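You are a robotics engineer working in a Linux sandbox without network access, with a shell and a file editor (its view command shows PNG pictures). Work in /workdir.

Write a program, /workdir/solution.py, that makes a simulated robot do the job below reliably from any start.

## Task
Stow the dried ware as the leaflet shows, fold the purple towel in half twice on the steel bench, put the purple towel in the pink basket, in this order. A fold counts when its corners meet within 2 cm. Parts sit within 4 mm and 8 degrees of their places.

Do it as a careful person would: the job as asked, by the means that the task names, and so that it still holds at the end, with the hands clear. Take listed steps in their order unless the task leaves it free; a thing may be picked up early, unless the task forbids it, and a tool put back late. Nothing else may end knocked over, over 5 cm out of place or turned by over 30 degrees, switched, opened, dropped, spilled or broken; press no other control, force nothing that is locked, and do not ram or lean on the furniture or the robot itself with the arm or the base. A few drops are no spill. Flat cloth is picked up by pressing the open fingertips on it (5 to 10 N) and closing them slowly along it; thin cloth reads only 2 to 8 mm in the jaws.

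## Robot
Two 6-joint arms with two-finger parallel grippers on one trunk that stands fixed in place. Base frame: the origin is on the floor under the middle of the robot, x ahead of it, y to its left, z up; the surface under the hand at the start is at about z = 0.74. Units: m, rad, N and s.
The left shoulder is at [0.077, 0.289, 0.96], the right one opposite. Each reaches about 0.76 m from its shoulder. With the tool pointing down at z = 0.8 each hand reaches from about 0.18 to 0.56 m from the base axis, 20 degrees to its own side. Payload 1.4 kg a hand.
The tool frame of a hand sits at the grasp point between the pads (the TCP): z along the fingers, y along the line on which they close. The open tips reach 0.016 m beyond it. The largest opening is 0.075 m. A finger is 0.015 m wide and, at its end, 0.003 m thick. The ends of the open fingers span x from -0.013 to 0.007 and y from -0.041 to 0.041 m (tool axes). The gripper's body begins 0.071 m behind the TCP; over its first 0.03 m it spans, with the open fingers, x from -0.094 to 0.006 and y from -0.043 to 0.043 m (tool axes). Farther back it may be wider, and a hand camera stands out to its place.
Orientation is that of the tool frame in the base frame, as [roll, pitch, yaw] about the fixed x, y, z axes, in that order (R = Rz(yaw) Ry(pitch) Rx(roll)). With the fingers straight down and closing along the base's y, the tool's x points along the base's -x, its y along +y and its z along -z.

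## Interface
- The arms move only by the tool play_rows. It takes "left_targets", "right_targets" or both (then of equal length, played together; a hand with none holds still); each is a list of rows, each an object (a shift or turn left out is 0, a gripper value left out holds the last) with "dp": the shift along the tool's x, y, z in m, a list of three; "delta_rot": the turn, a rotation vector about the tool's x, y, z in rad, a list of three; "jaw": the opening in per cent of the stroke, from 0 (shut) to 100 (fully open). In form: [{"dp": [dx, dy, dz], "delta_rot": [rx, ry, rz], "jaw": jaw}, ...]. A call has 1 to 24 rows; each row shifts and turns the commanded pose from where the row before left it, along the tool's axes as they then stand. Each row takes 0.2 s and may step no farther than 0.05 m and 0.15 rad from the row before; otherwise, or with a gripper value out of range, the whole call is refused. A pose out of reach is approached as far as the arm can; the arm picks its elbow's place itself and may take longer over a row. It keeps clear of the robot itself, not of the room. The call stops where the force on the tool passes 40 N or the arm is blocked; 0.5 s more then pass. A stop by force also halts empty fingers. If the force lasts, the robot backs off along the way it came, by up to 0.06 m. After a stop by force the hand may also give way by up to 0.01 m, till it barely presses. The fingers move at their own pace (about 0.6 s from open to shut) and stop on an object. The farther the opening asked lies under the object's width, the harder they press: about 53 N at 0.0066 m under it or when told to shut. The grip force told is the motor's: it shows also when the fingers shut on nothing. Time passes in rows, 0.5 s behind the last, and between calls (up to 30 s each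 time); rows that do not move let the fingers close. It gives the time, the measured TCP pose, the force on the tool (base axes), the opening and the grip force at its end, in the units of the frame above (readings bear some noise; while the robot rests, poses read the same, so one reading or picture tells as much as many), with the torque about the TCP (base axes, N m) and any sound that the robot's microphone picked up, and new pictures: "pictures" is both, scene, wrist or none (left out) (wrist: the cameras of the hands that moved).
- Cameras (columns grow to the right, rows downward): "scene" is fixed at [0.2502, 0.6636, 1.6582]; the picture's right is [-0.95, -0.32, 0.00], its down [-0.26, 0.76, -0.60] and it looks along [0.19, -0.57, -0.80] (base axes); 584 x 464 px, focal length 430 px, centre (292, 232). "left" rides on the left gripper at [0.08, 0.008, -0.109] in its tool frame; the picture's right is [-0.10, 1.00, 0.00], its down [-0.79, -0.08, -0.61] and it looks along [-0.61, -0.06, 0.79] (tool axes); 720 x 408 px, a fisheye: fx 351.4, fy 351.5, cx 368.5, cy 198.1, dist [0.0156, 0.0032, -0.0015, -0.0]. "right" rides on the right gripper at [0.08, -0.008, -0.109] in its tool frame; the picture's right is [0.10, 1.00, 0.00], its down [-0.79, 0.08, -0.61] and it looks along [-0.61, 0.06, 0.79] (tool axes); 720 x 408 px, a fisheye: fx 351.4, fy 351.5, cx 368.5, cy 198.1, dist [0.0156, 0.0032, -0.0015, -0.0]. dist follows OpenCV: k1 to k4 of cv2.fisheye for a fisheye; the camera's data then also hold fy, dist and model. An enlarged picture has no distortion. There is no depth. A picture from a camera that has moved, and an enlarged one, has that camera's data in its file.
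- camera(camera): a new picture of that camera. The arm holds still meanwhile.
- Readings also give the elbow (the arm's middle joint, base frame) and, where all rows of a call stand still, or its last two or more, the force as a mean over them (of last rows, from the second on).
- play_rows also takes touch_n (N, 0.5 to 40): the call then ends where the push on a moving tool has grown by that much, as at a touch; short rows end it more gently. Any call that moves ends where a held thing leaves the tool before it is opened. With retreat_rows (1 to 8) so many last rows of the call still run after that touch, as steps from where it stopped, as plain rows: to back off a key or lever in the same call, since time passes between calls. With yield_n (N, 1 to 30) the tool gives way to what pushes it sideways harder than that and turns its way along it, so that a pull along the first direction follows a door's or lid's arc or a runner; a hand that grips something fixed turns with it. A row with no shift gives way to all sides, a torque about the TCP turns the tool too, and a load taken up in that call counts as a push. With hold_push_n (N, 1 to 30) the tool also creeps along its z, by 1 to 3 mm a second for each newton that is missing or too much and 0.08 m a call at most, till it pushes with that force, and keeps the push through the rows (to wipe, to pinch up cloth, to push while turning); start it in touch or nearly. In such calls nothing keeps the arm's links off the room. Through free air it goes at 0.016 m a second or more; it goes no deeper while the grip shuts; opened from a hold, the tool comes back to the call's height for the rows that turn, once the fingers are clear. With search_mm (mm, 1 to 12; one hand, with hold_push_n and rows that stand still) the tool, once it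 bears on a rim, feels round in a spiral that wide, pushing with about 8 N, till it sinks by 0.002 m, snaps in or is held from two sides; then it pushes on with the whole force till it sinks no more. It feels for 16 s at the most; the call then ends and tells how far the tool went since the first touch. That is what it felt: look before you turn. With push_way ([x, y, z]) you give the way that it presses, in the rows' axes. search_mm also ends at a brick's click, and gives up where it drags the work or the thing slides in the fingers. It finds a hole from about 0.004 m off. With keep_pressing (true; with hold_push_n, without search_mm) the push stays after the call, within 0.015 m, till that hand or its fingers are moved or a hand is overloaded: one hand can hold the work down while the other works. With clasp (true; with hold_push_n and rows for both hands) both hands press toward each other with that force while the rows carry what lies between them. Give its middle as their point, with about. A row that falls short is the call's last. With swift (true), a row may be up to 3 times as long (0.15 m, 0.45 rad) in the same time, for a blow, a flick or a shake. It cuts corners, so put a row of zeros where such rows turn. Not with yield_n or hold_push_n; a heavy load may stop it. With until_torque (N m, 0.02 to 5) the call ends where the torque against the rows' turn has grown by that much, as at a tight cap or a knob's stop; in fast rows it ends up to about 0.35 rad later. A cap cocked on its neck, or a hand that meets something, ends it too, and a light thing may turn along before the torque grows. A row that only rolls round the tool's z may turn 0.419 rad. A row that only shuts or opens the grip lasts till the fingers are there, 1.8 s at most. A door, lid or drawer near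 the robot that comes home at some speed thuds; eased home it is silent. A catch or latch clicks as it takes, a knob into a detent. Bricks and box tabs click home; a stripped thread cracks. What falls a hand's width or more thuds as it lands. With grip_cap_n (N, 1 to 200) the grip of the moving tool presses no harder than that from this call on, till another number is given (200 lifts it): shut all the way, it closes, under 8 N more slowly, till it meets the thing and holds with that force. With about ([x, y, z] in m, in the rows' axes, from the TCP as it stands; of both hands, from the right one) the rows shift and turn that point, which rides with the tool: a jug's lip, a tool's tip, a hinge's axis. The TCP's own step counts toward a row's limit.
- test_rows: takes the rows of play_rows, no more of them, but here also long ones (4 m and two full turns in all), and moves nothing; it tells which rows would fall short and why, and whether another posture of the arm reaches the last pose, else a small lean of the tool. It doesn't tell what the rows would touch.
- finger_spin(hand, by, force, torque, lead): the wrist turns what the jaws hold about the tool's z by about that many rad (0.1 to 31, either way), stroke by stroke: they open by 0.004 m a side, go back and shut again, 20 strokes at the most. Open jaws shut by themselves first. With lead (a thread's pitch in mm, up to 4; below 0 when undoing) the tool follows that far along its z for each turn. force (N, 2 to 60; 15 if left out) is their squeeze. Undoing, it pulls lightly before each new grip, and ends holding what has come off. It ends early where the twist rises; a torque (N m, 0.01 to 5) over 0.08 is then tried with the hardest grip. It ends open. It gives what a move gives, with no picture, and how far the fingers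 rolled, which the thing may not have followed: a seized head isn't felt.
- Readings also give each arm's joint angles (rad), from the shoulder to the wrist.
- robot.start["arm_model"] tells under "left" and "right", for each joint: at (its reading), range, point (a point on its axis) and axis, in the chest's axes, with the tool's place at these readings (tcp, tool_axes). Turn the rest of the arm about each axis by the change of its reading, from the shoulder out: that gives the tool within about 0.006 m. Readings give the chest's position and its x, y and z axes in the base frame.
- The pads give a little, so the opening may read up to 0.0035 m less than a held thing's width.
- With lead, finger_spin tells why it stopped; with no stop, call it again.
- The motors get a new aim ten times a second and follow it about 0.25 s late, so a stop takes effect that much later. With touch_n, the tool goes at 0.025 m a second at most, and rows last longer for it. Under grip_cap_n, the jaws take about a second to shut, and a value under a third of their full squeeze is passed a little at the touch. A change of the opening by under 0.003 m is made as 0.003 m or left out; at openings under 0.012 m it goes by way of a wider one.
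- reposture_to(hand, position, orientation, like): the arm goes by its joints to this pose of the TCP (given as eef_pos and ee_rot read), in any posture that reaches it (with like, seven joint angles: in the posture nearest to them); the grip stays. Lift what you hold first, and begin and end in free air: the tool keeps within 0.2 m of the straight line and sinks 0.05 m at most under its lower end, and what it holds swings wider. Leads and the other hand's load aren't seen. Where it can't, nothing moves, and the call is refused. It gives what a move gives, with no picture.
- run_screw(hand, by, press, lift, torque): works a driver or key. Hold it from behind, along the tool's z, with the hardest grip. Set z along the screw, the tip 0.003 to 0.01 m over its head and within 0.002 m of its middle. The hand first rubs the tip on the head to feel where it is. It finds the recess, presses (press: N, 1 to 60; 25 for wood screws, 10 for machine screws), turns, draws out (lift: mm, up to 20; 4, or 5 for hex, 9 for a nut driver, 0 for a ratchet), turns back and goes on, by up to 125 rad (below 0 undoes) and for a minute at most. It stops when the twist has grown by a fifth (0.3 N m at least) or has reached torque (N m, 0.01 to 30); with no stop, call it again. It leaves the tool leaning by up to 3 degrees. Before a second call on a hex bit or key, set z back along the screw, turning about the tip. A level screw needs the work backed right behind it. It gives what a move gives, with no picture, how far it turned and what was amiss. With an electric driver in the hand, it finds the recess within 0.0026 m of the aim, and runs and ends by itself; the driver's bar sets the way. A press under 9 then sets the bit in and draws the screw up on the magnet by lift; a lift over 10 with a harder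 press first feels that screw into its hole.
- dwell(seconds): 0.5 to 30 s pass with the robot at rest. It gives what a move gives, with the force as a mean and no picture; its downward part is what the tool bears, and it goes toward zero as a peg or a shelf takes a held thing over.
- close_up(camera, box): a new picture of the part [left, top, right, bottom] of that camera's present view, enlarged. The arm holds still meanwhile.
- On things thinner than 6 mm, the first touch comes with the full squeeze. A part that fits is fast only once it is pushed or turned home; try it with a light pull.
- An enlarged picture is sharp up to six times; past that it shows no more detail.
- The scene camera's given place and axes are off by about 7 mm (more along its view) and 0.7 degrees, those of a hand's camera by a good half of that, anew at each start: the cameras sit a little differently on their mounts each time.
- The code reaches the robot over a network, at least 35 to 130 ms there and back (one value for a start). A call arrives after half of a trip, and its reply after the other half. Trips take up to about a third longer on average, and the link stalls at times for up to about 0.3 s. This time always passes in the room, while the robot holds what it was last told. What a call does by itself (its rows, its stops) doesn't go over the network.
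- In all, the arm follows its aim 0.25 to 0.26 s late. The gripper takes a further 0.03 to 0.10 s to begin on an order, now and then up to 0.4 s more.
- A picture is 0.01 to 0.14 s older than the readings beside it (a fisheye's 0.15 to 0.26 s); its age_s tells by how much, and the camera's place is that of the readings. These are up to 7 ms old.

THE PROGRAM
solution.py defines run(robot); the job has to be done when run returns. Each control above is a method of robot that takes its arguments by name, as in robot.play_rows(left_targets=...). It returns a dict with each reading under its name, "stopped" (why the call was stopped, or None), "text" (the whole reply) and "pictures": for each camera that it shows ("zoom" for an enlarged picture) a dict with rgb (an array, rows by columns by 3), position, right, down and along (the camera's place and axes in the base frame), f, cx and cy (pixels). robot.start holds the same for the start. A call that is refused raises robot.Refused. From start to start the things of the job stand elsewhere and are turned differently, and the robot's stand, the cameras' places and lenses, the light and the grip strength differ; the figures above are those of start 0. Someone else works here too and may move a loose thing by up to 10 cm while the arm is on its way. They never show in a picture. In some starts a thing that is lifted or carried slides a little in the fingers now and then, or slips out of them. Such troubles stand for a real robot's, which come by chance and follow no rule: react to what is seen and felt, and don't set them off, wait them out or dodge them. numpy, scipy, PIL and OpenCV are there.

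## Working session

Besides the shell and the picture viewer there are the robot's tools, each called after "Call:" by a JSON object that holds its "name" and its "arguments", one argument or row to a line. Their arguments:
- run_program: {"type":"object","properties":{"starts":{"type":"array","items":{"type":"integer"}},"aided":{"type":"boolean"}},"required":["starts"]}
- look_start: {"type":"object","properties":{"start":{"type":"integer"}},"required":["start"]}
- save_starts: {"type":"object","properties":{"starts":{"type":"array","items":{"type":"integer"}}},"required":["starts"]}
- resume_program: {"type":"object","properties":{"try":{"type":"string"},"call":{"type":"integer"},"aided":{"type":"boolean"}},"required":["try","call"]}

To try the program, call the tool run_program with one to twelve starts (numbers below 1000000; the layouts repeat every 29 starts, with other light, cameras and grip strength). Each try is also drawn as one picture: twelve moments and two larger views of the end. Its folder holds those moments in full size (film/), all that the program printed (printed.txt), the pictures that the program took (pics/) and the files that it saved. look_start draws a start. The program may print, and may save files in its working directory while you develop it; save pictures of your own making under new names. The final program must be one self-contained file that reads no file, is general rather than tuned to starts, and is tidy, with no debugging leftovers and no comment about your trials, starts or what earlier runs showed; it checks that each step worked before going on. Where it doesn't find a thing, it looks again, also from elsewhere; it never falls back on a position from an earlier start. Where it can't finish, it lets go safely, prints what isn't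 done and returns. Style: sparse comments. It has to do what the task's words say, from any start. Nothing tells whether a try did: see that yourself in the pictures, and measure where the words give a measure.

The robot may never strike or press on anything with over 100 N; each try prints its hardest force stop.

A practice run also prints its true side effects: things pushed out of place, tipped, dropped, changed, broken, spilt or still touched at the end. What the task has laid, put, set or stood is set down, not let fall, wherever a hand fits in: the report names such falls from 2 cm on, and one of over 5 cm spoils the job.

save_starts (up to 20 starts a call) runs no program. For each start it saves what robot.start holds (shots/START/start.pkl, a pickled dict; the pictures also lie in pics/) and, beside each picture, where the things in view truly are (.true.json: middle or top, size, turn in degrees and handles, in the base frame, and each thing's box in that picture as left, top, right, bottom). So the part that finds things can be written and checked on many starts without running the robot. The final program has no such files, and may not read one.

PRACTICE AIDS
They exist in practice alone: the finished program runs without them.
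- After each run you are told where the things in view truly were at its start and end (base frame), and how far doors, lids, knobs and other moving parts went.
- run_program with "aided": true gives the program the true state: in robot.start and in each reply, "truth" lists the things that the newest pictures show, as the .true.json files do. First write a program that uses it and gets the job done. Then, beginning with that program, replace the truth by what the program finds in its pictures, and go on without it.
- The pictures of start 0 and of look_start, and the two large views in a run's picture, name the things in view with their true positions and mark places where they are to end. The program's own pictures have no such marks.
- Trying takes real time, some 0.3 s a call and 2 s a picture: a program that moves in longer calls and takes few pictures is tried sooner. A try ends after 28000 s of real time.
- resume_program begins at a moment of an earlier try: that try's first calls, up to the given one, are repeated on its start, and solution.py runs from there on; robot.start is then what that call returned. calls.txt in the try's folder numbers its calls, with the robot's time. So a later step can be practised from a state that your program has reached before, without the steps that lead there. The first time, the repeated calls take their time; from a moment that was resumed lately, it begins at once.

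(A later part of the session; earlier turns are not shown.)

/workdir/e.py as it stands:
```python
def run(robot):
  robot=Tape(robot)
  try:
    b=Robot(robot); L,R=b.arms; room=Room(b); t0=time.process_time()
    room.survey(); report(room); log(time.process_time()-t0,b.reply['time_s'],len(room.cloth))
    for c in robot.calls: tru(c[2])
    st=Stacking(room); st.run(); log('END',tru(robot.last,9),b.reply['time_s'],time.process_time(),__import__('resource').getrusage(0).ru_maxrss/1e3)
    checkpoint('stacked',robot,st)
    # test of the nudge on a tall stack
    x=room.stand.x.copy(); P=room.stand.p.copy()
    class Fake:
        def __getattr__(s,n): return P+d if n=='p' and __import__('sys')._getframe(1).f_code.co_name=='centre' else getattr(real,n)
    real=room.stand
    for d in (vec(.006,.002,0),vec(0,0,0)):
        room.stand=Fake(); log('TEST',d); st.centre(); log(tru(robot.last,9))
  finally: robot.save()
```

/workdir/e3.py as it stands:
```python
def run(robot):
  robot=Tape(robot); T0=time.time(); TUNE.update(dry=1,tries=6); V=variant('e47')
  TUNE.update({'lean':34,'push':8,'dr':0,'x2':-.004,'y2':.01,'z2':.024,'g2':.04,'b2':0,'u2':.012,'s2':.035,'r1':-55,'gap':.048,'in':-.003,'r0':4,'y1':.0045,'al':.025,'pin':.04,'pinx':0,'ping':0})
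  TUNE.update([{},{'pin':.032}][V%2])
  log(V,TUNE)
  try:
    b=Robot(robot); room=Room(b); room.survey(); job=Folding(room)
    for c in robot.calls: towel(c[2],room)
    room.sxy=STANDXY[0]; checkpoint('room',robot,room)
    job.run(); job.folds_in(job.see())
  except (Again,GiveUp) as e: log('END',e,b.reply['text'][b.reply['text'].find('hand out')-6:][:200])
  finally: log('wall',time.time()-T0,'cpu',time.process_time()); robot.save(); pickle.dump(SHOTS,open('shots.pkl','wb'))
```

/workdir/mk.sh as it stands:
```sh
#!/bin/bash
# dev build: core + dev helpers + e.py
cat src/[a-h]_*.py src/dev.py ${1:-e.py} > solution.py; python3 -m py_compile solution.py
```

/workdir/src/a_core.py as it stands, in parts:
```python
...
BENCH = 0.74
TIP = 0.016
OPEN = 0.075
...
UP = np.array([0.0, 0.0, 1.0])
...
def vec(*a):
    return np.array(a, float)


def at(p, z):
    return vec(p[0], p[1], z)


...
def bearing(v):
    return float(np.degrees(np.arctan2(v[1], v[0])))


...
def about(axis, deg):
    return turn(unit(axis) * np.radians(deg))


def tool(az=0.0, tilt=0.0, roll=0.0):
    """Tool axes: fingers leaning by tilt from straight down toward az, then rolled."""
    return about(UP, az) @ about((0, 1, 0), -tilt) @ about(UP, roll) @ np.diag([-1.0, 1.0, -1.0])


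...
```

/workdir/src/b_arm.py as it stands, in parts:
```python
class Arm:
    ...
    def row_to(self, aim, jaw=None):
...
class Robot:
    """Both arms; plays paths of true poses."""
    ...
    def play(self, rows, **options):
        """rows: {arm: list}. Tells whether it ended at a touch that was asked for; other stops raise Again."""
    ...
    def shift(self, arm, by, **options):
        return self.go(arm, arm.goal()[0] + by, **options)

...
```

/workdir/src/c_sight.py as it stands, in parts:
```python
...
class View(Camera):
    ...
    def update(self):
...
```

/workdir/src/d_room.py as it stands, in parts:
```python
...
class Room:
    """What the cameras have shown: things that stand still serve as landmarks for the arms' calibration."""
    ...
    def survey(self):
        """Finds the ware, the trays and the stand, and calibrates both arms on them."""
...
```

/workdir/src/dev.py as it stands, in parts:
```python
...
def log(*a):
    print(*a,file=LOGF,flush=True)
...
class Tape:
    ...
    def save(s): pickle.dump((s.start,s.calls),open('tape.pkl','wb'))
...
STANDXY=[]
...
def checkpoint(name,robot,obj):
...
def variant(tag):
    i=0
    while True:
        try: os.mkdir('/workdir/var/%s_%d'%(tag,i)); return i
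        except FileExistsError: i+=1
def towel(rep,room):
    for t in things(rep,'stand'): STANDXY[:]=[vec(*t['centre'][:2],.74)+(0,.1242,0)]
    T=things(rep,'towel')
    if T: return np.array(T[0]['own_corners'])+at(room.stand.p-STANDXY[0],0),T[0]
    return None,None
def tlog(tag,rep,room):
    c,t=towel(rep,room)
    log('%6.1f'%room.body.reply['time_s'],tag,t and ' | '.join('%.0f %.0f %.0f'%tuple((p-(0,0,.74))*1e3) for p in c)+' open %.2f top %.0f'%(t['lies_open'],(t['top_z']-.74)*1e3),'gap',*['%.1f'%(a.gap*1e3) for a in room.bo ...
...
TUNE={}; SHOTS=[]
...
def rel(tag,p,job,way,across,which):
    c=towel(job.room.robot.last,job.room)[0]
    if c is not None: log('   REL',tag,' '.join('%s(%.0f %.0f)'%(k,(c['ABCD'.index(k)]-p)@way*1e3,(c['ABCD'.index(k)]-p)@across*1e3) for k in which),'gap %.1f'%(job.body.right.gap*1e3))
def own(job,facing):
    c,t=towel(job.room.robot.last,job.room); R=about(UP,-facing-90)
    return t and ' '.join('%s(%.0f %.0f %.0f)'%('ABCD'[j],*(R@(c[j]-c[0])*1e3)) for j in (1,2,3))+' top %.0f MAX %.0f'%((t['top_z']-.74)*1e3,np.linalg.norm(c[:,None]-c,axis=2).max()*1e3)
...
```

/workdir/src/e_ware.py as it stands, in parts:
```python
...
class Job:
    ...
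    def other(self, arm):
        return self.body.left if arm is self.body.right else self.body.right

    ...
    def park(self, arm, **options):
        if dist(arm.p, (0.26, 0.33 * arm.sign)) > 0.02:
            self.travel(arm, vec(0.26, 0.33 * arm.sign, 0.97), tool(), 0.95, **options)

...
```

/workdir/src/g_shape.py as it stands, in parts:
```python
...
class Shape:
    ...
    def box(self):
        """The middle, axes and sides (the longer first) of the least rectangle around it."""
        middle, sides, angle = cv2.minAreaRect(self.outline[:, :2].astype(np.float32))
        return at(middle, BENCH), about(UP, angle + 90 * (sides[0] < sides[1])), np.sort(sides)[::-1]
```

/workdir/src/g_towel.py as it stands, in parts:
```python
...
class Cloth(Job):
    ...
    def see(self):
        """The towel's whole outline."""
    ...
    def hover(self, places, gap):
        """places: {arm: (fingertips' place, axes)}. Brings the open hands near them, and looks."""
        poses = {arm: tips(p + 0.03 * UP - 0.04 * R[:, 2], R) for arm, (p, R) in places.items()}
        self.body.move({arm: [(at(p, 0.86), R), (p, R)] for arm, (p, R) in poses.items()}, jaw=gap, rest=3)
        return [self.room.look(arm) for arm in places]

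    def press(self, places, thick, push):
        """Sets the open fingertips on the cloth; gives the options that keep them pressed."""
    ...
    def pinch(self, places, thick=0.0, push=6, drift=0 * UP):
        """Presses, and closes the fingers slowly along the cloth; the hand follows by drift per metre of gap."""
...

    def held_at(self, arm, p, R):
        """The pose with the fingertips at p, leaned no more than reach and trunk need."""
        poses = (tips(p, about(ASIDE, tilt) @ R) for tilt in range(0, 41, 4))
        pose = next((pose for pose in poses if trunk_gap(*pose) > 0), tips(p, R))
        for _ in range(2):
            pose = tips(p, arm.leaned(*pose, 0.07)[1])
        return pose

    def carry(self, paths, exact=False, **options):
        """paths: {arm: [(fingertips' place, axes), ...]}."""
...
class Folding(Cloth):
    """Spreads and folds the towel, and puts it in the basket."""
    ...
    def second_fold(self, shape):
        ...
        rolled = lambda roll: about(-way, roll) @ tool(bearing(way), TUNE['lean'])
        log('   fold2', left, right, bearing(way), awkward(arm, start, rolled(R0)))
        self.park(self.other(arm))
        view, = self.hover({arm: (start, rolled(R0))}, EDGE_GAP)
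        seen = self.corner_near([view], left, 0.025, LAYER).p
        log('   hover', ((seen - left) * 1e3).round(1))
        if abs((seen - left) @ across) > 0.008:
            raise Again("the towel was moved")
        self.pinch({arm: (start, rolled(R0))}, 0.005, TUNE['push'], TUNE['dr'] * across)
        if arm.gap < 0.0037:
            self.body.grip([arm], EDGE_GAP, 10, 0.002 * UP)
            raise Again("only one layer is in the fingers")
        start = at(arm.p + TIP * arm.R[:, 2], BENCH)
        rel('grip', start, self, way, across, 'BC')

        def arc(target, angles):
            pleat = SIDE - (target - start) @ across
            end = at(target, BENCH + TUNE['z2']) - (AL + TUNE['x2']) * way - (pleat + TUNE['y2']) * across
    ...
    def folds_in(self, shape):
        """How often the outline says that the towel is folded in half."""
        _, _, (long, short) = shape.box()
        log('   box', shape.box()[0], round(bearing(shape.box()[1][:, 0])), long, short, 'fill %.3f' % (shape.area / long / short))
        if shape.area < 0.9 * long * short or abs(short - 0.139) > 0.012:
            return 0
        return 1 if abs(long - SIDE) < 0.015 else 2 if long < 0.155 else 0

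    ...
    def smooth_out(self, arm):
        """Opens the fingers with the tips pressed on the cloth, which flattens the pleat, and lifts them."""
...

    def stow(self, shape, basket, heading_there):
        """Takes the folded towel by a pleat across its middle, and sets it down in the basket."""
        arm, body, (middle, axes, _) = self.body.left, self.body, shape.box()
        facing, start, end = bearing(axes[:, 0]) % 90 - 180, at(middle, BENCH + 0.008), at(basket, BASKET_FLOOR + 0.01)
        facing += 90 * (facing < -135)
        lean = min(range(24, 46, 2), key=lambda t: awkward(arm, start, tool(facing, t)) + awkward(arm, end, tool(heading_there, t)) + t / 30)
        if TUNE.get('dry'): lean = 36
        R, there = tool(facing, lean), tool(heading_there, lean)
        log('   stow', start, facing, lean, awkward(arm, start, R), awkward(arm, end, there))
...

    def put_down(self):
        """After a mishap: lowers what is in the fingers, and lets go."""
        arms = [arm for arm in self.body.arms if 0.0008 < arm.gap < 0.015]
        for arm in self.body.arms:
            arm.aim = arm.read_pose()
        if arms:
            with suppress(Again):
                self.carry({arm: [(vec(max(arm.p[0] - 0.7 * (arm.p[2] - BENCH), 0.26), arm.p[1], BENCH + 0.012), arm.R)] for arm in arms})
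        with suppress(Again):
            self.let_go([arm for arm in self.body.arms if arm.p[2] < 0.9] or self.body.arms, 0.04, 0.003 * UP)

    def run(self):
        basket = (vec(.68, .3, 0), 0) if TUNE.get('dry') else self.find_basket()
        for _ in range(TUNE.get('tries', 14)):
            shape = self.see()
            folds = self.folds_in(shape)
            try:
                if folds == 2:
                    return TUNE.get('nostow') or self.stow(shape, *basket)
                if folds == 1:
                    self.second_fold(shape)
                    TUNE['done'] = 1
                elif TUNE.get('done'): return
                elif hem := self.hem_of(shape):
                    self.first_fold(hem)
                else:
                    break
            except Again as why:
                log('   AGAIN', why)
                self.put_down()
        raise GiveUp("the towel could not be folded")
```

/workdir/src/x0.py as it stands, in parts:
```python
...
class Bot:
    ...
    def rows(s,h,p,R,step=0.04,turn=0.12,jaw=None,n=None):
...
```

View /workdir/v/a.png

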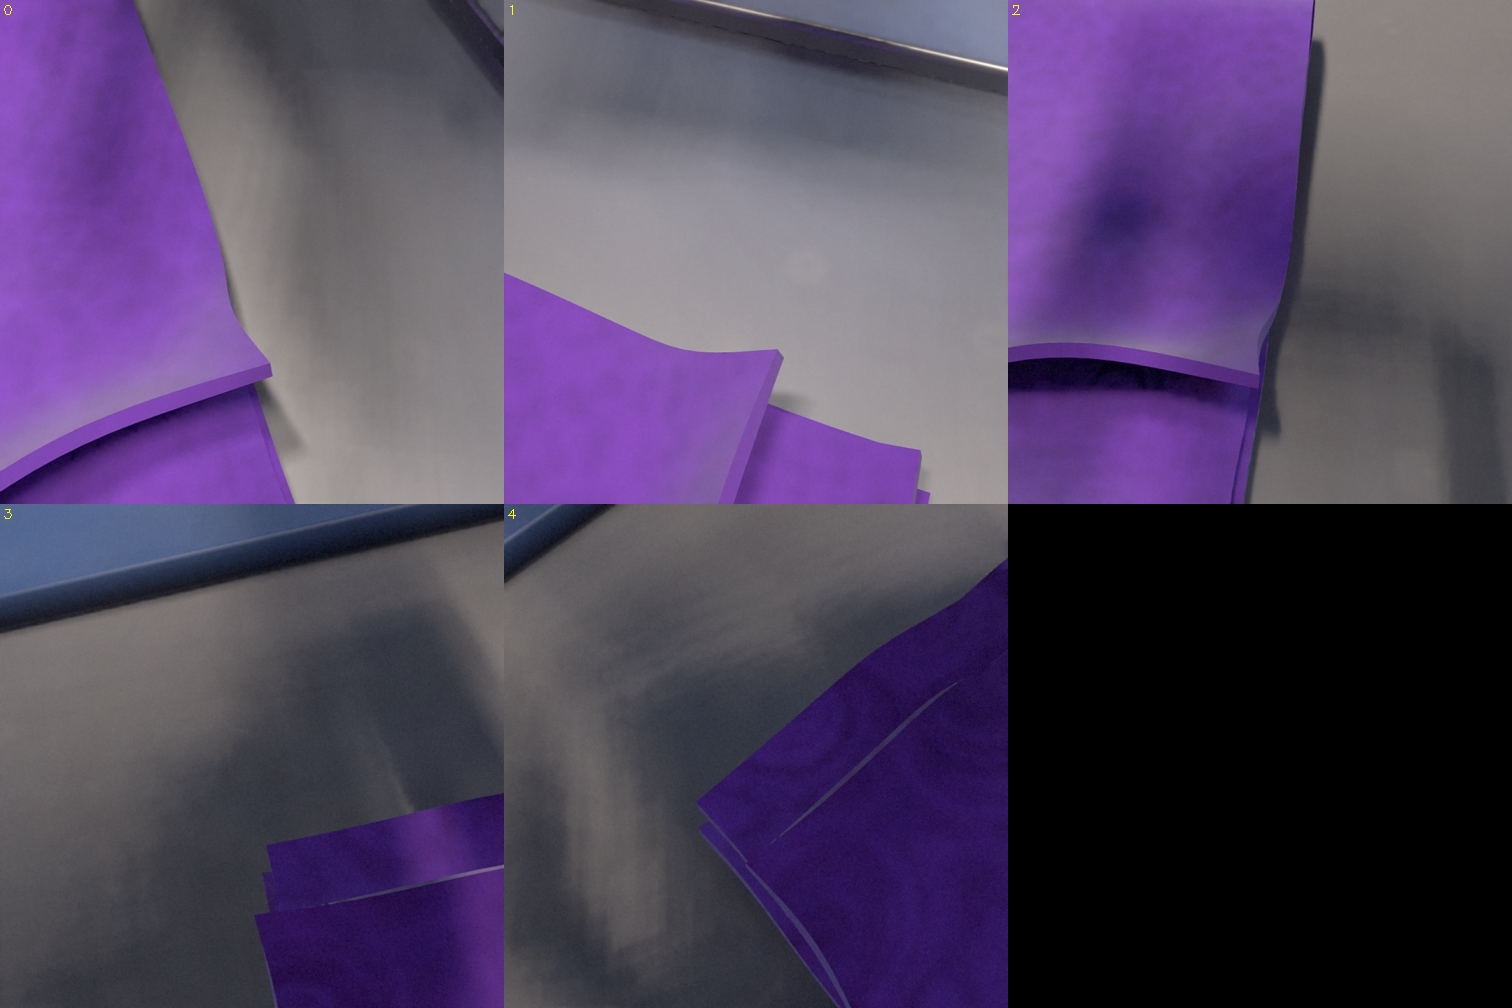

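```bash
cd /workdir
python3 - <<'E'
s=open('src/g_towel.py').read()
s=s.replace('''    def held_at(self''','''    def gather(self, arm, p, R, inward, push):
        """Pleats an edge: the inner finger holds the layers still, and the outer one keeps to the bench."""
        options = self.press({arm: (p, R)}, 0.005, push)
        side = np.sign(R[:, 1] @ inward)
        inner = lambda gap: vec(0, side * (gap / 2 + 0.0015) * TUNE['dr'], TIP)
        roll = lambda gap: np.degrees(np.arcsin(TUNE['h0'] / max(gap + 0.003, 0.014)))
        for _ in range(4):
            (p, R), first, axis, rows = arm.aim, arm.gap, arm.R.T @ np.cross(inward, UP), []
            for gap in np.linspace(first, 0, int(first / 0.004) + 2)[1:]:
                rolled = R @ about(axis, roll(gap) - roll(first))
                rows.append(arm.row_to((p + R @ inner(first) - rolled @ inner(max(gap, 0.006)), rolled), gap))
            with suppress(Again):
                self.body.play({arm: rows}, **options)
                break
        tlog('pinched', self.body.reply, self.room)

    def held_at(self''')
s=s.replace("""        self.pinch({arm: (start, rolled(R0))}, 0.005, TUNE['push'], TUNE['dr'] * across)
""","""        rel('before', start, self, way, across, 'ABCD')
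        self.gather(arm, start, rolled(R0), across, TUNE['push'])
        rel('after ', start, self, way, across, 'ABCD'); log('   REL moved', ((arm.p + TIP * arm.R[:, 2] - start) * 1e3 @ np.c_[way, across, UP]).round(), 'roll %.0f' % np.degrees(np.arcsin(arm.R[:, 2] @ across)))
""")
a=s.index("    def stow(self"); b=s.index("    def put_down(self")
s=s[:a]+'''    def move_over(self, middle, facing, place, heading_there, lean, via):
        """Takes the folded towel by a pleat near its closed side, and lays it down with the open side trailing."""
        arm, body, OFF = self.body.left, self.body, TUNE['off']
        R, there = tool(facing, lean), tool(heading_there, lean)
        start, end = at(middle, BENCH + 0.008) - OFF * R[:, 1], place + 0.01 * UP - OFF * there[:, 1]
        self.park(self.other(arm))
        self.hover({arm: (start, R)}, OPEN)
        log('CYC before', own(self, facing), 'off', OFF, 'push', TUNE['tp'])
        self.pinch({arm: (start, R)}, 0.01, TUNE['tp'])
        g = [arm.gap]
        high, trail = BENCH + 0.095 + OFF, there[:, 1] * 1.6 * OFF
        self.carry({arm: [(start + 0.02 * UP, R), (at(start, high), R)]}, step=0.012)
        log('CYC up    ', own(self, facing))
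        self.carry({arm: [*via, (at(end + trail, high), there)]}, angle=0.08)
        self.carry({arm: [(end + trail + (0.036 + OFF) * UP, there), (end + max(0.033 - OFF, 0.01) * UP, there), (end, there)]}, True, step=0.01)
        g.append(arm.gap)
        log('CYC down  ', own(self, heading_there))
        self.smooth_out(arm)
        log('CYC after ', own(self, heading_there), (np.array(g) * 1e3).round(1))
        body.shift(arm, 0.03 * UP - 0.04 * there[:, 2], step=0.015)
        self.last_seen = place

'''+s[b:]
s=s.replace("return TUNE.get('nostow') or self.stow(shape, *basket)","return")
open('src/g_towel.py','w').write(s)
open('e3.py','w').write('''def run(robot):
  robot=Tape(robot); T0=time.time(); TUNE.update(dry=1,tries=6); V=variant('e49')
  TUNE.update({'lean':34,'push':8,'dr':1,'h0':0,'x2':-.001,'y2':.003,'z2':.024,'g2':.04,'b2':0,'u2':.012,'s2':.035,'r1':-55,'gap':.048,'in':-.003,'r0':4,'y1':.0045,'al':.025,'pin':.04,'pinx':0,'ping':0})
  TUNE.update([{},{'h0':.0036},{'h0':.005,'r0':6}][V%3])
  log(V,TUNE)
  try:
    b=Robot(robot); room=Room(b); room.survey(); job=Folding(room)
    for c in robot.calls: towel(c[2],room)
    room.sxy=STANDXY[0]; checkpoint('room',robot,room)
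    job.run()
    for i,(f,t) in enumerate(((-90,-10),(-10,-90))):
      shape=job.see()
      if job.folds_in(shape)!=2: break
      middle,axes,_=shape.box(); f+=(bearing(axes[:,0])-f+45)%90-45
      TUNE.update(off=[.026,.016][(V+i)%2],tp=10)
      job.move_over(middle,f,vec(.39,job.lane+.02,BENCH),t,36,[])
  except (Again,GiveUp) as e: log('END',e,b.reply['text'][b.reply['text'].find('hand out')-6:][:200])
  finally: log('wall',time.time()-T0,'cpu',time.process_time()); robot.save(); pickle.dump(SHOTS,open('shots.pkl','wb'))
''')
E
./mk.sh e3.py; python3 - <<'E'
import numpy as np
exec(open('/workdir/src/a_core.py').read())
print(tool(-90,36)[:,1], tool(0,36)[:,1])
way=vec(1,0,0); across=vec(0,-1,0)
print(np.cross(UP,across), (about(-way,10)@tool(0,34))[:,2], np.cross(across,UP), (about(np.cross(across,UP),10)@tool(0,34))[:,2])
E
```

```text
[1.00000000e+00 1.57102681e-12 0.00000000e+00] [0. 1. 0.]
[ 1.  0. -0.] [ 0.5591929  -0.14396086 -0.81644263] [-1.  0.  0.] [ 0.5591929  -0.14396086 -0.81644263]
```

Call:
{"name": "run_program", "arguments": {
  "starts": [0,1,2,4,6,9,14,15,3],
  "aided": true
}}

```text
start 0: the program ran to its end; ended at 188 s after 98 calls; force stops 0; side effects: none; picture: runs/049_start0/film.png
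truly, at the start (base frame, m): ware stand middle [0.595, -0.131, 0.881], turned -90.0 degrees; large nesting basin middle [0.422, -0.582, 0.773], turned -90.0 degrees; small nesting basin middle [0.265, -0.445, 0.77], turned -90.0 degrees; blue-rimmed rice bowl middle [0.35, 0.26, 0.771], turned -90.0 degrees; blue-rimmed rice bowl middle [0.239, 0.361, 0.771], turned -90.0 degrees; blue-rimmed rice bowl middle [0.239, 0.159, 0.771], turned -90.0 degrees; blue-rimmed rice bowl middle [0.461, 0.361, 0.771], turned -90.0 degrees; blue-rimmed rice bowl middle [0.461, 0.159, 0.771], turned -90.0 degrees; blue-rimmed rice bowl middle [0.24, -0.618, 0.771], turned -90.0 degrees; short ladle middle [0.579, -0.52, 0.753], turned -90.0 degrees; short ladle middle [0.635, -0.56, 0.753], turned 90.0 degrees; short ladle middle [0.691, -0.52, 0.753], turned -90.0 degrees; purple towel middle [0.312, -0.138, 0.755], its own corners [[0.365, -0.178, 0.741], [0.337, -0.082, 0.741], [0.228, -0.046, 0.742], [0.27, -0.294, 0.745]], 45% lying open; steel bench top [0.57, -0.33, 0.74], turned -90.0 degrees; ware basket top [0.621, 0.234, 0.744], turned -90.0 degrees; blue draining tray middle [0.35, -0.52, 0.745], turned -90.0 degrees
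truly, at the end (base frame, m): ware stand middle [0.595, -0.131, 0.881], turned -90.0 degrees; large nesting basin middle [0.422, -0.582, 0.773], turned -90.0 degrees; small nesting basin middle [0.265, -0.445, 0.77], turned -90.0 degrees; blue-rimmed rice bowl middle [0.35, 0.26, 0.771], turned -90.0 degrees; blue-rimmed rice bowl middle [0.239, 0.361, 0.771], turned -90.0 degrees; blue-rimmed rice bowl middle [0.239, 0.159, 0.771], turned -90.0 degrees; blue-rimmed rice bowl middle [0.461, 0.361, 0.771], turned -90.0 degrees; blue-rimmed rice bowl middle [0.461, 0.159, 0.771], turned -90.0 degrees; blue-rimmed rice bowl middle [0.24, -0.618, 0.771], turned -90.0 degrees; short ladle middle [0.579, -0.52, 0.753], turned -90.0 degrees; short ladle middle [0.635, -0.56, 0.753], turned 90.0 degrees; short ladle middle [0.691, -0.52, 0.753], turned -90.0 degrees; purple towel middle [0.352, -0.177, 0.749], its own corners [[0.415, -0.239, 0.741], [0.404, -0.246, 0.758], [0.4, -0.268, 0.742], [0.419, -0.238, 0.748]], 28% lying open; steel bench top [0.57, -0.33, 0.74], turned -90.0 degrees; ware basket top [0.621, 0.234, 0.744], turned -90.0 degrees; blue draining tray middle [0.35, -0.52, 0.745], turned -90.0 degrees

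start 1: the program ran to its end; ended at 122 s after 71 calls; force stops 0; side effects: none; picture: runs/049_start1/film.png
truly, at the start (base frame, m): ware stand middle [0.645, -0.081, 0.881], turned -90.0 degrees; large nesting basin middle [0.472, -0.532, 0.773], turned -90.0 degrees; small nesting basin middle [0.315, -0.395, 0.77], turned -90.0 degrees; blue-rimmed rice bowl middle [0.4, 0.31, 0.771], turned -90.0 degrees; blue-rimmed rice bowl middle [0.289, 0.411, 0.771], turned -90.0 degrees; blue-rimmed rice bowl middle [0.289, 0.209, 0.771], turned -90.0 degrees; blue-rimmed rice bowl middle [0.511, 0.411, 0.771], turned -90.0 degrees; blue-rimmed rice bowl middle [0.511, 0.209, 0.771], turned -90.0 degrees; blue-rimmed rice bowl middle [0.29, -0.568, 0.771], turned -90.0 degrees; short ladle middle [0.629, -0.47, 0.753], turned -90.0 degrees; short ladle middle [0.685, -0.51, 0.753], turned 90.0 degrees; short ladle middle [0.741, -0.47, 0.753], turned -90.0 degrees; purple towel middle [0.362, -0.088, 0.755], its own corners [[0.415, -0.128, 0.741], [0.387, -0.032, 0.741], [0.278, 0.004, 0.742], [0.32, -0.244, 0.745]], 45% lying open; steel bench top [0.62, -0.28, 0.74], turned -90.0 degrees; ware basket top [0.685, 0.272, 0.744], turned -93.0 degrees; blue draining tray middle [0.4, -0.47, 0.745], turned -90.0 degrees
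truly, at the end (base frame, m): ware stand middle [0.645, -0.081, 0.881], turned -90.0 degrees; large nesting basin middle [0.472, -0.532, 0.773], turned -90.0 degrees; small nesting basin middle [0.315, -0.395, 0.77], turned -90.0 degrees; blue-rimmed rice bowl middle [0.4, 0.31, 0.771], turned -90.0 degrees; blue-rimmed rice bowl middle [0.289, 0.411, 0.771], turned -90.0 degrees; blue-rimmed rice bowl middle [0.289, 0.209, 0.771], turned -90.0 degrees; blue-rimmed rice bowl middle [0.511, 0.411, 0.771], turned -90.0 degrees; blue-rimmed rice bowl middle [0.511, 0.209, 0.771], turned -90.0 degrees; blue-rimmed rice bowl middle [0.29, -0.568, 0.771], turned -90.0 degrees; short ladle middle [0.629, -0.47, 0.753], turned -90.0 degrees; short ladle middle [0.685, -0.51, 0.753], turned 90.0 degrees; short ladle middle [0.741, -0.47, 0.753], turned -90.0 degrees; purple towel middle [0.421, -0.161, 0.749], its own corners [[0.482, -0.225, 0.742], [0.497, -0.2, 0.77], [0.495, -0.219, 0.769], [0.484, -0.223, 0.75]], 28% lying open; steel bench top [0.62, -0.28, 0.74], turned -90.0 degrees; ware basket top [0.685, 0.272, 0.744], turned -93.0 degrees; blue draining tray middle [0.4, -0.47, 0.745], turned -90.0 degrees

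start 2: the program ran to its end; ended at 221 s after 122 calls; force stops 0; side effects: none; picture: runs/049_start2/film.png
truly, at the start (base frame, m): ware stand middle [0.595, -0.08, 0.881], turned -90.0 degrees; large nesting basin middle [0.422, -0.532, 0.773], turned -90.0 degrees; small nesting basin middle [0.265, -0.395, 0.77], turned -90.0 degrees; blue-rimmed rice bowl middle [0.35, 0.31, 0.771], turned -90.0 degrees; blue-rimmed rice bowl middle [0.239, 0.411, 0.771], turned -90.0 degrees; blue-rimmed rice bowl middle [0.239, 0.209, 0.771], turned -90.0 degrees; blue-rimmed rice bowl middle [0.461, 0.411, 0.771], turned -90.0 degrees; blue-rimmed rice bowl middle [0.461, 0.209, 0.771], turned -90.0 degrees; blue-rimmed rice bowl middle [0.24, -0.568, 0.771], turned -90.0 degrees; short ladle middle [0.593, -0.46, 0.753], turned -91.0 degrees; short ladle middle [0.649, -0.502, 0.753], turned 89.0 degrees; short ladle middle [0.705, -0.462, 0.753], turned -91.0 degrees; purple towel middle [0.312, -0.087, 0.755], its own corners [[0.365, -0.127, 0.741], [0.337, -0.032, 0.741], [0.228, 0.004, 0.742], [0.27, -0.244, 0.745]], 45% lying open; steel bench top [0.57, -0.28, 0.74], turned -90.0 degrees; ware basket top [0.621, 0.284, 0.744], turned -90.0 degrees; blue draining tray middle [0.35, -0.47, 0.745], turned -90.0 degrees
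truly, at the end (base frame, m): ware stand middle [0.595, -0.08, 0.881], turned -90.0 degrees; large nesting basin middle [0.422, -0.532, 0.773], turned -90.0 degrees; small nesting basin middle [0.265, -0.395, 0.77], turned -90.0 degrees; blue-rimmed rice bowl middle [0.35, 0.31, 0.771], turned -90.0 degrees; blue-rimmed rice bowl middle [0.239, 0.411, 0.771], turned -90.0 degrees; blue-rimmed rice bowl middle [0.239, 0.209, 0.771], turned -90.0 degrees; blue-rimmed rice bowl middle [0.461, 0.411, 0.771], turned -90.0 degrees; blue-rimmed rice bowl middle [0.461, 0.209, 0.771], turned -90.0 degrees; blue-rimmed rice bowl middle [0.24, -0.568, 0.771], turned -90.0 degrees; short ladle middle [0.593, -0.46, 0.753], turned -91.0 degrees; short ladle middle [0.649, -0.502, 0.753], turned 89.0 degrees; short ladle middle [0.705, -0.462, 0.753], turned -91.0 degrees; purple towel middle [0.382, -0.067, 0.748], its own corners [[0.462, -0.013, 0.742], [0.419, 0.003, 0.755], [0.431, 0.006, 0.741], [0.46, -0.009, 0.747]], 27% lying open; steel bench top [0.57, -0.28, 0.74], turned -90.0 degrees; ware basket top [0.621, 0.284, 0.744], turned -90.0 degrees; blue draining tray middle [0.35, 0.31, 0.745], turned -90.0 degrees

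start 4: the program ran to its end; ended at 243 s after 119 calls; force stops 0; side effects: none; picture: runs/049_start4/film.png
truly, at the start (base frame, m): ware stand middle [0.595, -0.181, 0.881], turned -90.0 degrees; large nesting basin middle [0.422, -0.632, 0.773], turned -90.0 degrees; small nesting basin middle [0.265, -0.495, 0.77], turned -90.0 degrees; blue-rimmed rice bowl middle [0.35, 0.21, 0.771], turned -90.0 degrees; blue-rimmed rice bowl middle [0.239, 0.311, 0.771], turned -90.0 degrees; blue-rimmed rice bowl middle [0.239, 0.109, 0.771], turned -90.0 degrees; blue-rimmed rice bowl middle [0.461, 0.311, 0.771], turned -90.0 degrees; blue-rimmed rice bowl middle [0.461, 0.109, 0.771], turned -90.0 degrees; blue-rimmed rice bowl middle [0.24, -0.668, 0.771], turned -90.0 degrees; short ladle middle [0.579, -0.57, 0.753], turned -90.0 degrees; short ladle middle [0.635, -0.61, 0.753], turned 90.0 degrees; short ladle middle [0.691, -0.57, 0.753], turned -90.0 degrees; purple towel middle [0.312, -0.188, 0.755], its own corners [[0.365, -0.228, 0.741], [0.337, -0.132, 0.741], [0.228, -0.096, 0.742], [0.27, -0.344, 0.745]], 45% lying open; steel bench top [0.57, -0.38, 0.74], turned -90.0 degrees; ware basket top [0.642, 0.174, 0.744], turned -92.0 degrees; blue draining tray middle [0.35, -0.57, 0.745], turned -90.0 degrees
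truly, at the end (base frame, m): ware stand middle [0.595, -0.181, 0.881], turned -90.0 degrees; large nesting basin middle [0.422, -0.632, 0.773], turned -90.0 degrees; small nesting basin middle [0.265, -0.495, 0.77], turned -90.0 degrees; blue-rimmed rice bowl middle [0.35, 0.21, 0.771], turned -90.0 degrees; blue-rimmed rice bowl middle [0.239, 0.311, 0.771], turned -90.0 degrees; blue-rimmed rice bowl middle [0.239, 0.109, 0.771], turned -90.0 degrees; blue-rimmed rice bowl middle [0.461, 0.311, 0.771], turned -90.0 degrees; blue-rimmed rice bowl middle [0.461, 0.109, 0.771], turned -90.0 degrees; blue-rimmed rice bowl middle [0.24, -0.668, 0.771], turned -90.0 degrees; short ladle middle [0.579, -0.57, 0.753], turned -90.0 degrees; short ladle middle [0.635, -0.61, 0.753], turned 90.0 degrees; short ladle middle [0.691, -0.57, 0.753], turned -90.0 degrees; purple towel middle [0.389, -0.076, 0.749], its own corners [[0.443, -0.142, 0.742], [0.453, -0.144, 0.75], [0.446, -0.155, 0.75], [0.44, -0.148, 0.745]], 25% lying open; steel bench top [0.57, -0.38, 0.74], turned -90.0 degrees; ware basket top [0.642, 0.174, 0.744], turned -92.0 degrees; blue draining tray middle [0.35, 0.21, 0.745], turned -90.0 degrees

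start 6: the program ran to its end; ended at 122 s after 72 calls; force stops 0; side effects: none; picture: runs/049_start6/film.png
truly, at the start (base frame, m): ware stand middle [0.645, -0.031, 0.881], turned -90.0 degrees; large nesting basin middle [0.472, -0.482, 0.773], turned -90.0 degrees; small nesting basin middle [0.315, -0.345, 0.77], turned -90.0 degrees; blue-rimmed rice bowl middle [0.4, 0.36, 0.771], turned -90.0 degrees; blue-rimmed rice bowl middle [0.289, 0.461, 0.771], turned -90.0 degrees; blue-rimmed rice bowl middle [0.289, 0.259, 0.771], turned -90.0 degrees; blue-rimmed rice bowl middle [0.511, 0.461, 0.771], turned -90.0 degrees; blue-rimmed rice bowl middle [0.511, 0.259, 0.771], turned -90.0 degrees; blue-rimmed rice bowl middle [0.29, -0.518, 0.771], turned -90.0 degrees; short ladle middle [0.648, -0.424, 0.753], turned -87.0 degrees; short ladle middle [0.706, -0.461, 0.753], turned 93.0 degrees; short ladle middle [0.76, -0.417, 0.753], turned -87.0 degrees; purple towel middle [0.362, -0.038, 0.755], its own corners [[0.415, -0.078, 0.741], [0.387, 0.018, 0.741], [0.278, 0.054, 0.742], [0.32, -0.194, 0.745]], 45% lying open; steel bench top [0.62, -0.23, 0.74], turned -90.0 degrees; ware basket top [0.689, 0.322, 0.744], turned -91.0 degrees; blue draining tray middle [0.4, 0.36, 0.745], turned -90.0 degrees
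truly, at the end (base frame, m): ware stand middle [0.645, -0.031, 0.881], turned -90.0 degrees; large nesting basin middle [0.472, -0.482, 0.773], turned -90.0 degrees; small nesting basin middle [0.315, -0.345, 0.77], turned -90.0 degrees; blue-rimmed rice bowl middle [0.4, 0.36, 0.771], turned -90.0 degrees; blue-rimmed rice bowl middle [0.289, 0.461, 0.771], turned -90.0 degrees; blue-rimmed rice bowl middle [0.289, 0.259, 0.771], turned -90.0 degrees; blue-rimmed rice bowl middle [0.511, 0.461, 0.771], turned -90.0 degrees; blue-rimmed rice bowl middle [0.511, 0.259, 0.771], turned -90.0 degrees; blue-rimmed rice bowl middle [0.29, -0.518, 0.771], turned -90.0 degrees; short ladle middle [0.648, -0.424, 0.753], turned -87.0 degrees; short ladle middle [0.706, -0.461, 0.753], turned 93.0 degrees; short ladle middle [0.76, -0.417, 0.753], turned -87.0 degrees; purple towel middle [0.399, -0.153, 0.747], its own corners [[0.457, -0.241, 0.742], [0.458, -0.197, 0.754], [0.457, -0.21, 0.75], [0.456, -0.243, 0.749]], 29% lying open; steel bench top [0.62, -0.23, 0.74], turned -90.0 degrees; ware basket top [0.689, 0.322, 0.744], turned -91.0 degrees; blue draining tray middle [0.4, -0.42, 0.745], turned -90.0 degrees

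start 9: the program ran to its end; ended at 207 s after 107 calls; force stops 0; side effects: none; picture: runs/049_start9/film.png
truly, at the start (base frame, m): ware stand middle [0.645, -0.13, 0.881], turned -90.0 degrees; large nesting basin middle [0.472, -0.582, 0.773], turned -90.0 degrees; small nesting basin middle [0.315, -0.445, 0.77], turned -90.0 degrees; blue-rimmed rice bowl middle [0.4, 0.26, 0.771], turned -90.0 degrees; blue-rimmed rice bowl middle [0.289, 0.361, 0.771], turned -90.0 degrees; blue-rimmed rice bowl middle [0.289, 0.159, 0.771], turned -90.0 degrees; blue-rimmed rice bowl middle [0.511, 0.361, 0.771], turned -90.0 degrees; blue-rimmed rice bowl middle [0.511, 0.159, 0.771], turned -90.0 degrees; blue-rimmed rice bowl middle [0.29, -0.618, 0.771], turned -90.0 degrees; short ladle middle [0.629, -0.519, 0.753], turned -90.0 degrees; short ladle middle [0.685, -0.56, 0.753], turned 90.0 degrees; short ladle middle [0.741, -0.519, 0.753], turned -90.0 degrees; purple towel middle [0.362, -0.137, 0.755], its own corners [[0.415, -0.177, 0.741], [0.387, -0.081, 0.741], [0.278, -0.046, 0.742], [0.32, -0.294, 0.745]], 45% lying open; steel bench top [0.62, -0.33, 0.74], turned -90.0 degrees; ware basket top [0.671, 0.234, 0.744], turned -90.0 degrees; blue draining tray middle [0.4, 0.26, 0.745], turned -90.0 degrees
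truly, at the end (base frame, m): ware stand middle [0.645, -0.13, 0.881], turned -90.0 degrees; large nesting basin middle [0.472, -0.582, 0.773], turned -90.0 degrees; small nesting basin middle [0.315, -0.445, 0.77], turned -90.0 degrees; blue-rimmed rice bowl middle [0.4, 0.26, 0.771], turned -90.0 degrees; blue-rimmed rice bowl middle [0.289, 0.361, 0.771], turned -90.0 degrees; blue-rimmed rice bowl middle [0.289, 0.159, 0.771], turned -90.0 degrees; blue-rimmed rice bowl middle [0.511, 0.361, 0.771], turned -90.0 degrees; blue-rimmed rice bowl middle [0.511, 0.159, 0.771], turned -90.0 degrees; blue-rimmed rice bowl middle [0.29, -0.618, 0.771], turned -90.0 degrees; short ladle middle [0.629, -0.519, 0.753], turned -90.0 degrees; short ladle middle [0.685, -0.56, 0.753], turned 90.0 degrees; short ladle middle [0.741, -0.519, 0.753], turned -90.0 degrees; purple towel middle [0.4, -0.054, 0.754], its own corners [[0.44, -0.117, 0.741], [0.465, -0.11, 0.744], [0.456, -0.128, 0.746], [0.443, -0.119, 0.744]], 22% lying open; steel bench top [0.62, -0.33, 0.74], turned -90.0 degrees; ware basket top [0.671, 0.234, 0.744], turned -90.0 degrees; blue draining tray middle [0.4, 0.26, 0.745], turned -90.0 degrees

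start 14: the program ran to its end; ended at 205 s after 102 calls; force stops 0; side effects: none; picture: runs/049_start14/film.png
truly, at the start (base frame, m): ware stand middle [0.595, -0.181, 0.881], turned -90.0 degrees; large nesting basin middle [0.422, -0.632, 0.773], turned -90.0 degrees; small nesting basin middle [0.265, -0.495, 0.77], turned -90.0 degrees; blue-rimmed rice bowl middle [0.35, 0.21, 0.771], turned -90.0 degrees; blue-rimmed rice bowl middle [0.239, 0.311, 0.771], turned -90.0 degrees; blue-rimmed rice bowl middle [0.239, 0.109, 0.771], turned -90.0 degrees; blue-rimmed rice bowl middle [0.461, 0.311, 0.771], turned -90.0 degrees; blue-rimmed rice bowl middle [0.461, 0.109, 0.771], turned -90.0 degrees; blue-rimmed rice bowl middle [0.24, -0.668, 0.771], turned -90.0 degrees; short ladle middle [0.589, -0.576, 0.753], turned -88.0 degrees; short ladle middle [0.646, -0.615, 0.753], turned 92.0 degrees; short ladle middle [0.701, -0.573, 0.753], turned -88.0 degrees; purple towel middle [0.312, -0.188, 0.755], its own corners [[0.365, -0.228, 0.741], [0.337, -0.132, 0.741], [0.228, -0.096, 0.742], [0.27, -0.344, 0.745]], 45% lying open; steel bench top [0.57, -0.38, 0.74], turned -90.0 degrees; ware basket top [0.622, 0.177, 0.744], turned -90.0 degrees; blue draining tray middle [0.35, 0.21, 0.745], turned -90.0 degrees
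truly, at the end (base frame, m): ware stand middle [0.595, -0.181, 0.881], turned -90.0 degrees; large nesting basin middle [0.422, -0.632, 0.773], turned -90.0 degrees; small nesting basin middle [0.265, -0.495, 0.77], turned -90.0 degrees; blue-rimmed rice bowl middle [0.35, 0.21, 0.771], turned -90.0 degrees; blue-rimmed rice bowl middle [0.239, 0.311, 0.771], turned -90.0 degrees; blue-rimmed rice bowl middle [0.239, 0.109, 0.771], turned -90.0 degrees; blue-rimmed rice bowl middle [0.461, 0.311, 0.771], turned -90.0 degrees; blue-rimmed rice bowl middle [0.461, 0.109, 0.771], turned -90.0 degrees; blue-rimmed rice bowl middle [0.24, -0.668, 0.771], turned -90.0 degrees; short ladle middle [0.589, -0.576, 0.753], turned -88.0 degrees; short ladle middle [0.646, -0.615, 0.753], turned 92.0 degrees; short ladle middle [0.701, -0.573, 0.753], turned -88.0 degrees; purple towel middle [0.403, -0.087, 0.751], its own corners [[0.476, -0.054, 0.741], [0.471, -0.023, 0.747], [0.488, -0.038, 0.747], [0.479, -0.047, 0.744]], 26% lying open; steel bench top [0.57, -0.38, 0.74], turned -90.0 degrees; ware basket top [0.622, 0.177, 0.744], turned -90.0 degrees; blue draining tray middle [0.35, 0.21, 0.745], turned -90.0 degrees

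start 15: the program ran to its end; ended at 241 s after 119 calls; force stops 0; side effects: none; picture: runs/049_start15/film.png
truly, at the start (base frame, m): ware stand middle [0.595, -0.081, 0.881], turned -90.0 degrees; large nesting basin middle [0.422, -0.532, 0.773], turned -90.0 degrees; small nesting basin middle [0.265, -0.395, 0.77], turned -90.0 degrees; blue-rimmed rice bowl middle [0.35, 0.31, 0.771], turned -90.0 degrees; blue-rimmed rice bowl middle [0.239, 0.411, 0.771], turned -90.0 degrees; blue-rimmed rice bowl middle [0.239, 0.209, 0.771], turned -90.0 degrees; blue-rimmed rice bowl middle [0.461, 0.411, 0.771], turned -90.0 degrees; blue-rimmed rice bowl middle [0.461, 0.209, 0.771], turned -90.0 degrees; blue-rimmed rice bowl middle [0.24, -0.568, 0.771], turned -90.0 degrees; short ladle middle [0.579, -0.47, 0.753], turned -90.0 degrees; short ladle middle [0.635, -0.51, 0.753], turned 90.0 degrees; short ladle middle [0.691, -0.47, 0.753], turned -90.0 degrees; purple towel middle [0.312, -0.088, 0.755], its own corners [[0.365, -0.128, 0.741], [0.337, -0.032, 0.741], [0.228, 0.004, 0.742], [0.27, -0.244, 0.745]], 45% lying open; steel bench top [0.57, -0.28, 0.74], turned -90.0 degrees; ware basket top [0.625, 0.272, 0.744], turned -89.0 degrees; blue draining tray middle [0.35, -0.47, 0.745], turned -90.0 degrees
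truly, at the end (base frame, m): ware stand middle [0.595, -0.081, 0.881], turned -90.0 degrees; large nesting basin middle [0.422, -0.532, 0.773], turned -90.0 degrees; small nesting basin middle [0.265, -0.395, 0.77], turned -90.0 degrees; blue-rimmed rice bowl middle [0.35, 0.31, 0.771], turned -90.0 degrees; blue-rimmed rice bowl middle [0.239, 0.411, 0.771], turned -90.0 degrees; blue-rimmed rice bowl middle [0.239, 0.209, 0.771], turned -90.0 degrees; blue-rimmed rice bowl middle [0.461, 0.411, 0.771], turned -90.0 degrees; blue-rimmed rice bowl middle [0.461, 0.209, 0.771], turned -90.0 degrees; blue-rimmed rice bowl middle [0.24, -0.568, 0.771], turned -90.0 degrees; short ladle middle [0.579, -0.47, 0.753], turned -90.0 degrees; short ladle middle [0.635, -0.51, 0.753], turned 90.0 degrees; short ladle middle [0.691, -0.47, 0.753], turned -90.0 degrees; purple towel middle [0.384, -0.064, 0.75], its own corners [[0.449, -0.126, 0.742], [0.446, -0.125, 0.757], [0.444, -0.133, 0.744], [0.434, -0.131, 0.746]], 26% lying open; steel bench top [0.57, -0.28, 0.74], turned -90.0 degrees; ware basket top [0.625, 0.272, 0.744], turned -89.0 degrees; blue draining tray middle [0.35, -0.47, 0.745], turned -90.0 degrees

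start 3: the program ran to its end; ended at 202 s after 107 calls; force stops 0; side effects: none; picture: runs/049_start3/film.png
truly, at the start (base frame, m): ware stand middle [0.645, -0.08, 0.881], turned -90.0 degrees; large nesting basin middle [0.472, -0.532, 0.773], turned -90.0 degrees; small nesting basin middle [0.315, -0.395, 0.77], turned -90.0 degrees; blue-rimmed rice bowl middle [0.4, 0.31, 0.771], turned -90.0 degrees; blue-rimmed rice bowl middle [0.289, 0.411, 0.771], turned -90.0 degrees; blue-rimmed rice bowl middle [0.289, 0.209, 0.771], turned -90.0 degrees; blue-rimmed rice bowl middle [0.511, 0.411, 0.771], turned -90.0 degrees; blue-rimmed rice bowl middle [0.511, 0.209, 0.771], turned -90.0 degrees; blue-rimmed rice bowl middle [0.29, -0.568, 0.771], turned -90.0 degrees; short ladle middle [0.634, -0.463, 0.753], turned -91.0 degrees; short ladle middle [0.689, -0.505, 0.753], turned 89.0 degrees; short ladle middle [0.746, -0.465, 0.753], turned -91.0 degrees; purple towel middle [0.362, -0.087, 0.755], its own corners [[0.415, -0.127, 0.741], [0.387, -0.031, 0.741], [0.278, 0.004, 0.742], [0.32, -0.244, 0.745]], 45% lying open; steel bench top [0.62, -0.28, 0.74], turned -90.0 degrees; ware basket top [0.671, 0.284, 0.744], turned -90.0 degrees; blue draining tray middle [0.4, 0.31, 0.745], turned -90.0 degrees
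truly, at the end (base frame, m): ware stand middle [0.645, -0.08, 0.881], turned -90.0 degrees; large nesting basin middle [0.472, -0.532, 0.773], turned -90.0 degrees; small nesting basin middle [0.315, -0.395, 0.77], turned -90.0 degrees; blue-rimmed rice bowl middle [0.4, 0.31, 0.771], turned -90.0 degrees; blue-rimmed rice bowl middle [0.289, 0.411, 0.771], turned -90.0 degrees; blue-rimmed rice bowl middle [0.289, 0.209, 0.771], turned -90.0 degrees; blue-rimmed rice bowl middle [0.511, 0.411, 0.771], turned -90.0 degrees; blue-rimmed rice bowl middle [0.511, 0.209, 0.771], turned -90.0 degrees; blue-rimmed rice bowl middle [0.29, -0.568, 0.771], turned -90.0 degrees; short ladle middle [0.634, -0.463, 0.753], turned -91.0 degrees; short ladle middle [0.689, -0.505, 0.753], turned 89.0 degrees; short ladle middle [0.746, -0.465, 0.753], turned -91.0 degrees; purple towel middle [0.385, -0.065, 0.75], its own corners [[0.438, -0.115, 0.741], [0.457, -0.128, 0.748], [0.456, -0.13, 0.741], [0.44, -0.13, 0.742]], 26% lying open; steel bench top [0.62, -0.28, 0.74], turned -90.0 degrees; ware basket top [0.671, 0.284, 0.744], turned -90.0 degrees; blue draining tray middle [0.4, -0.47, 0.745], turned -90.0 degrees
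```

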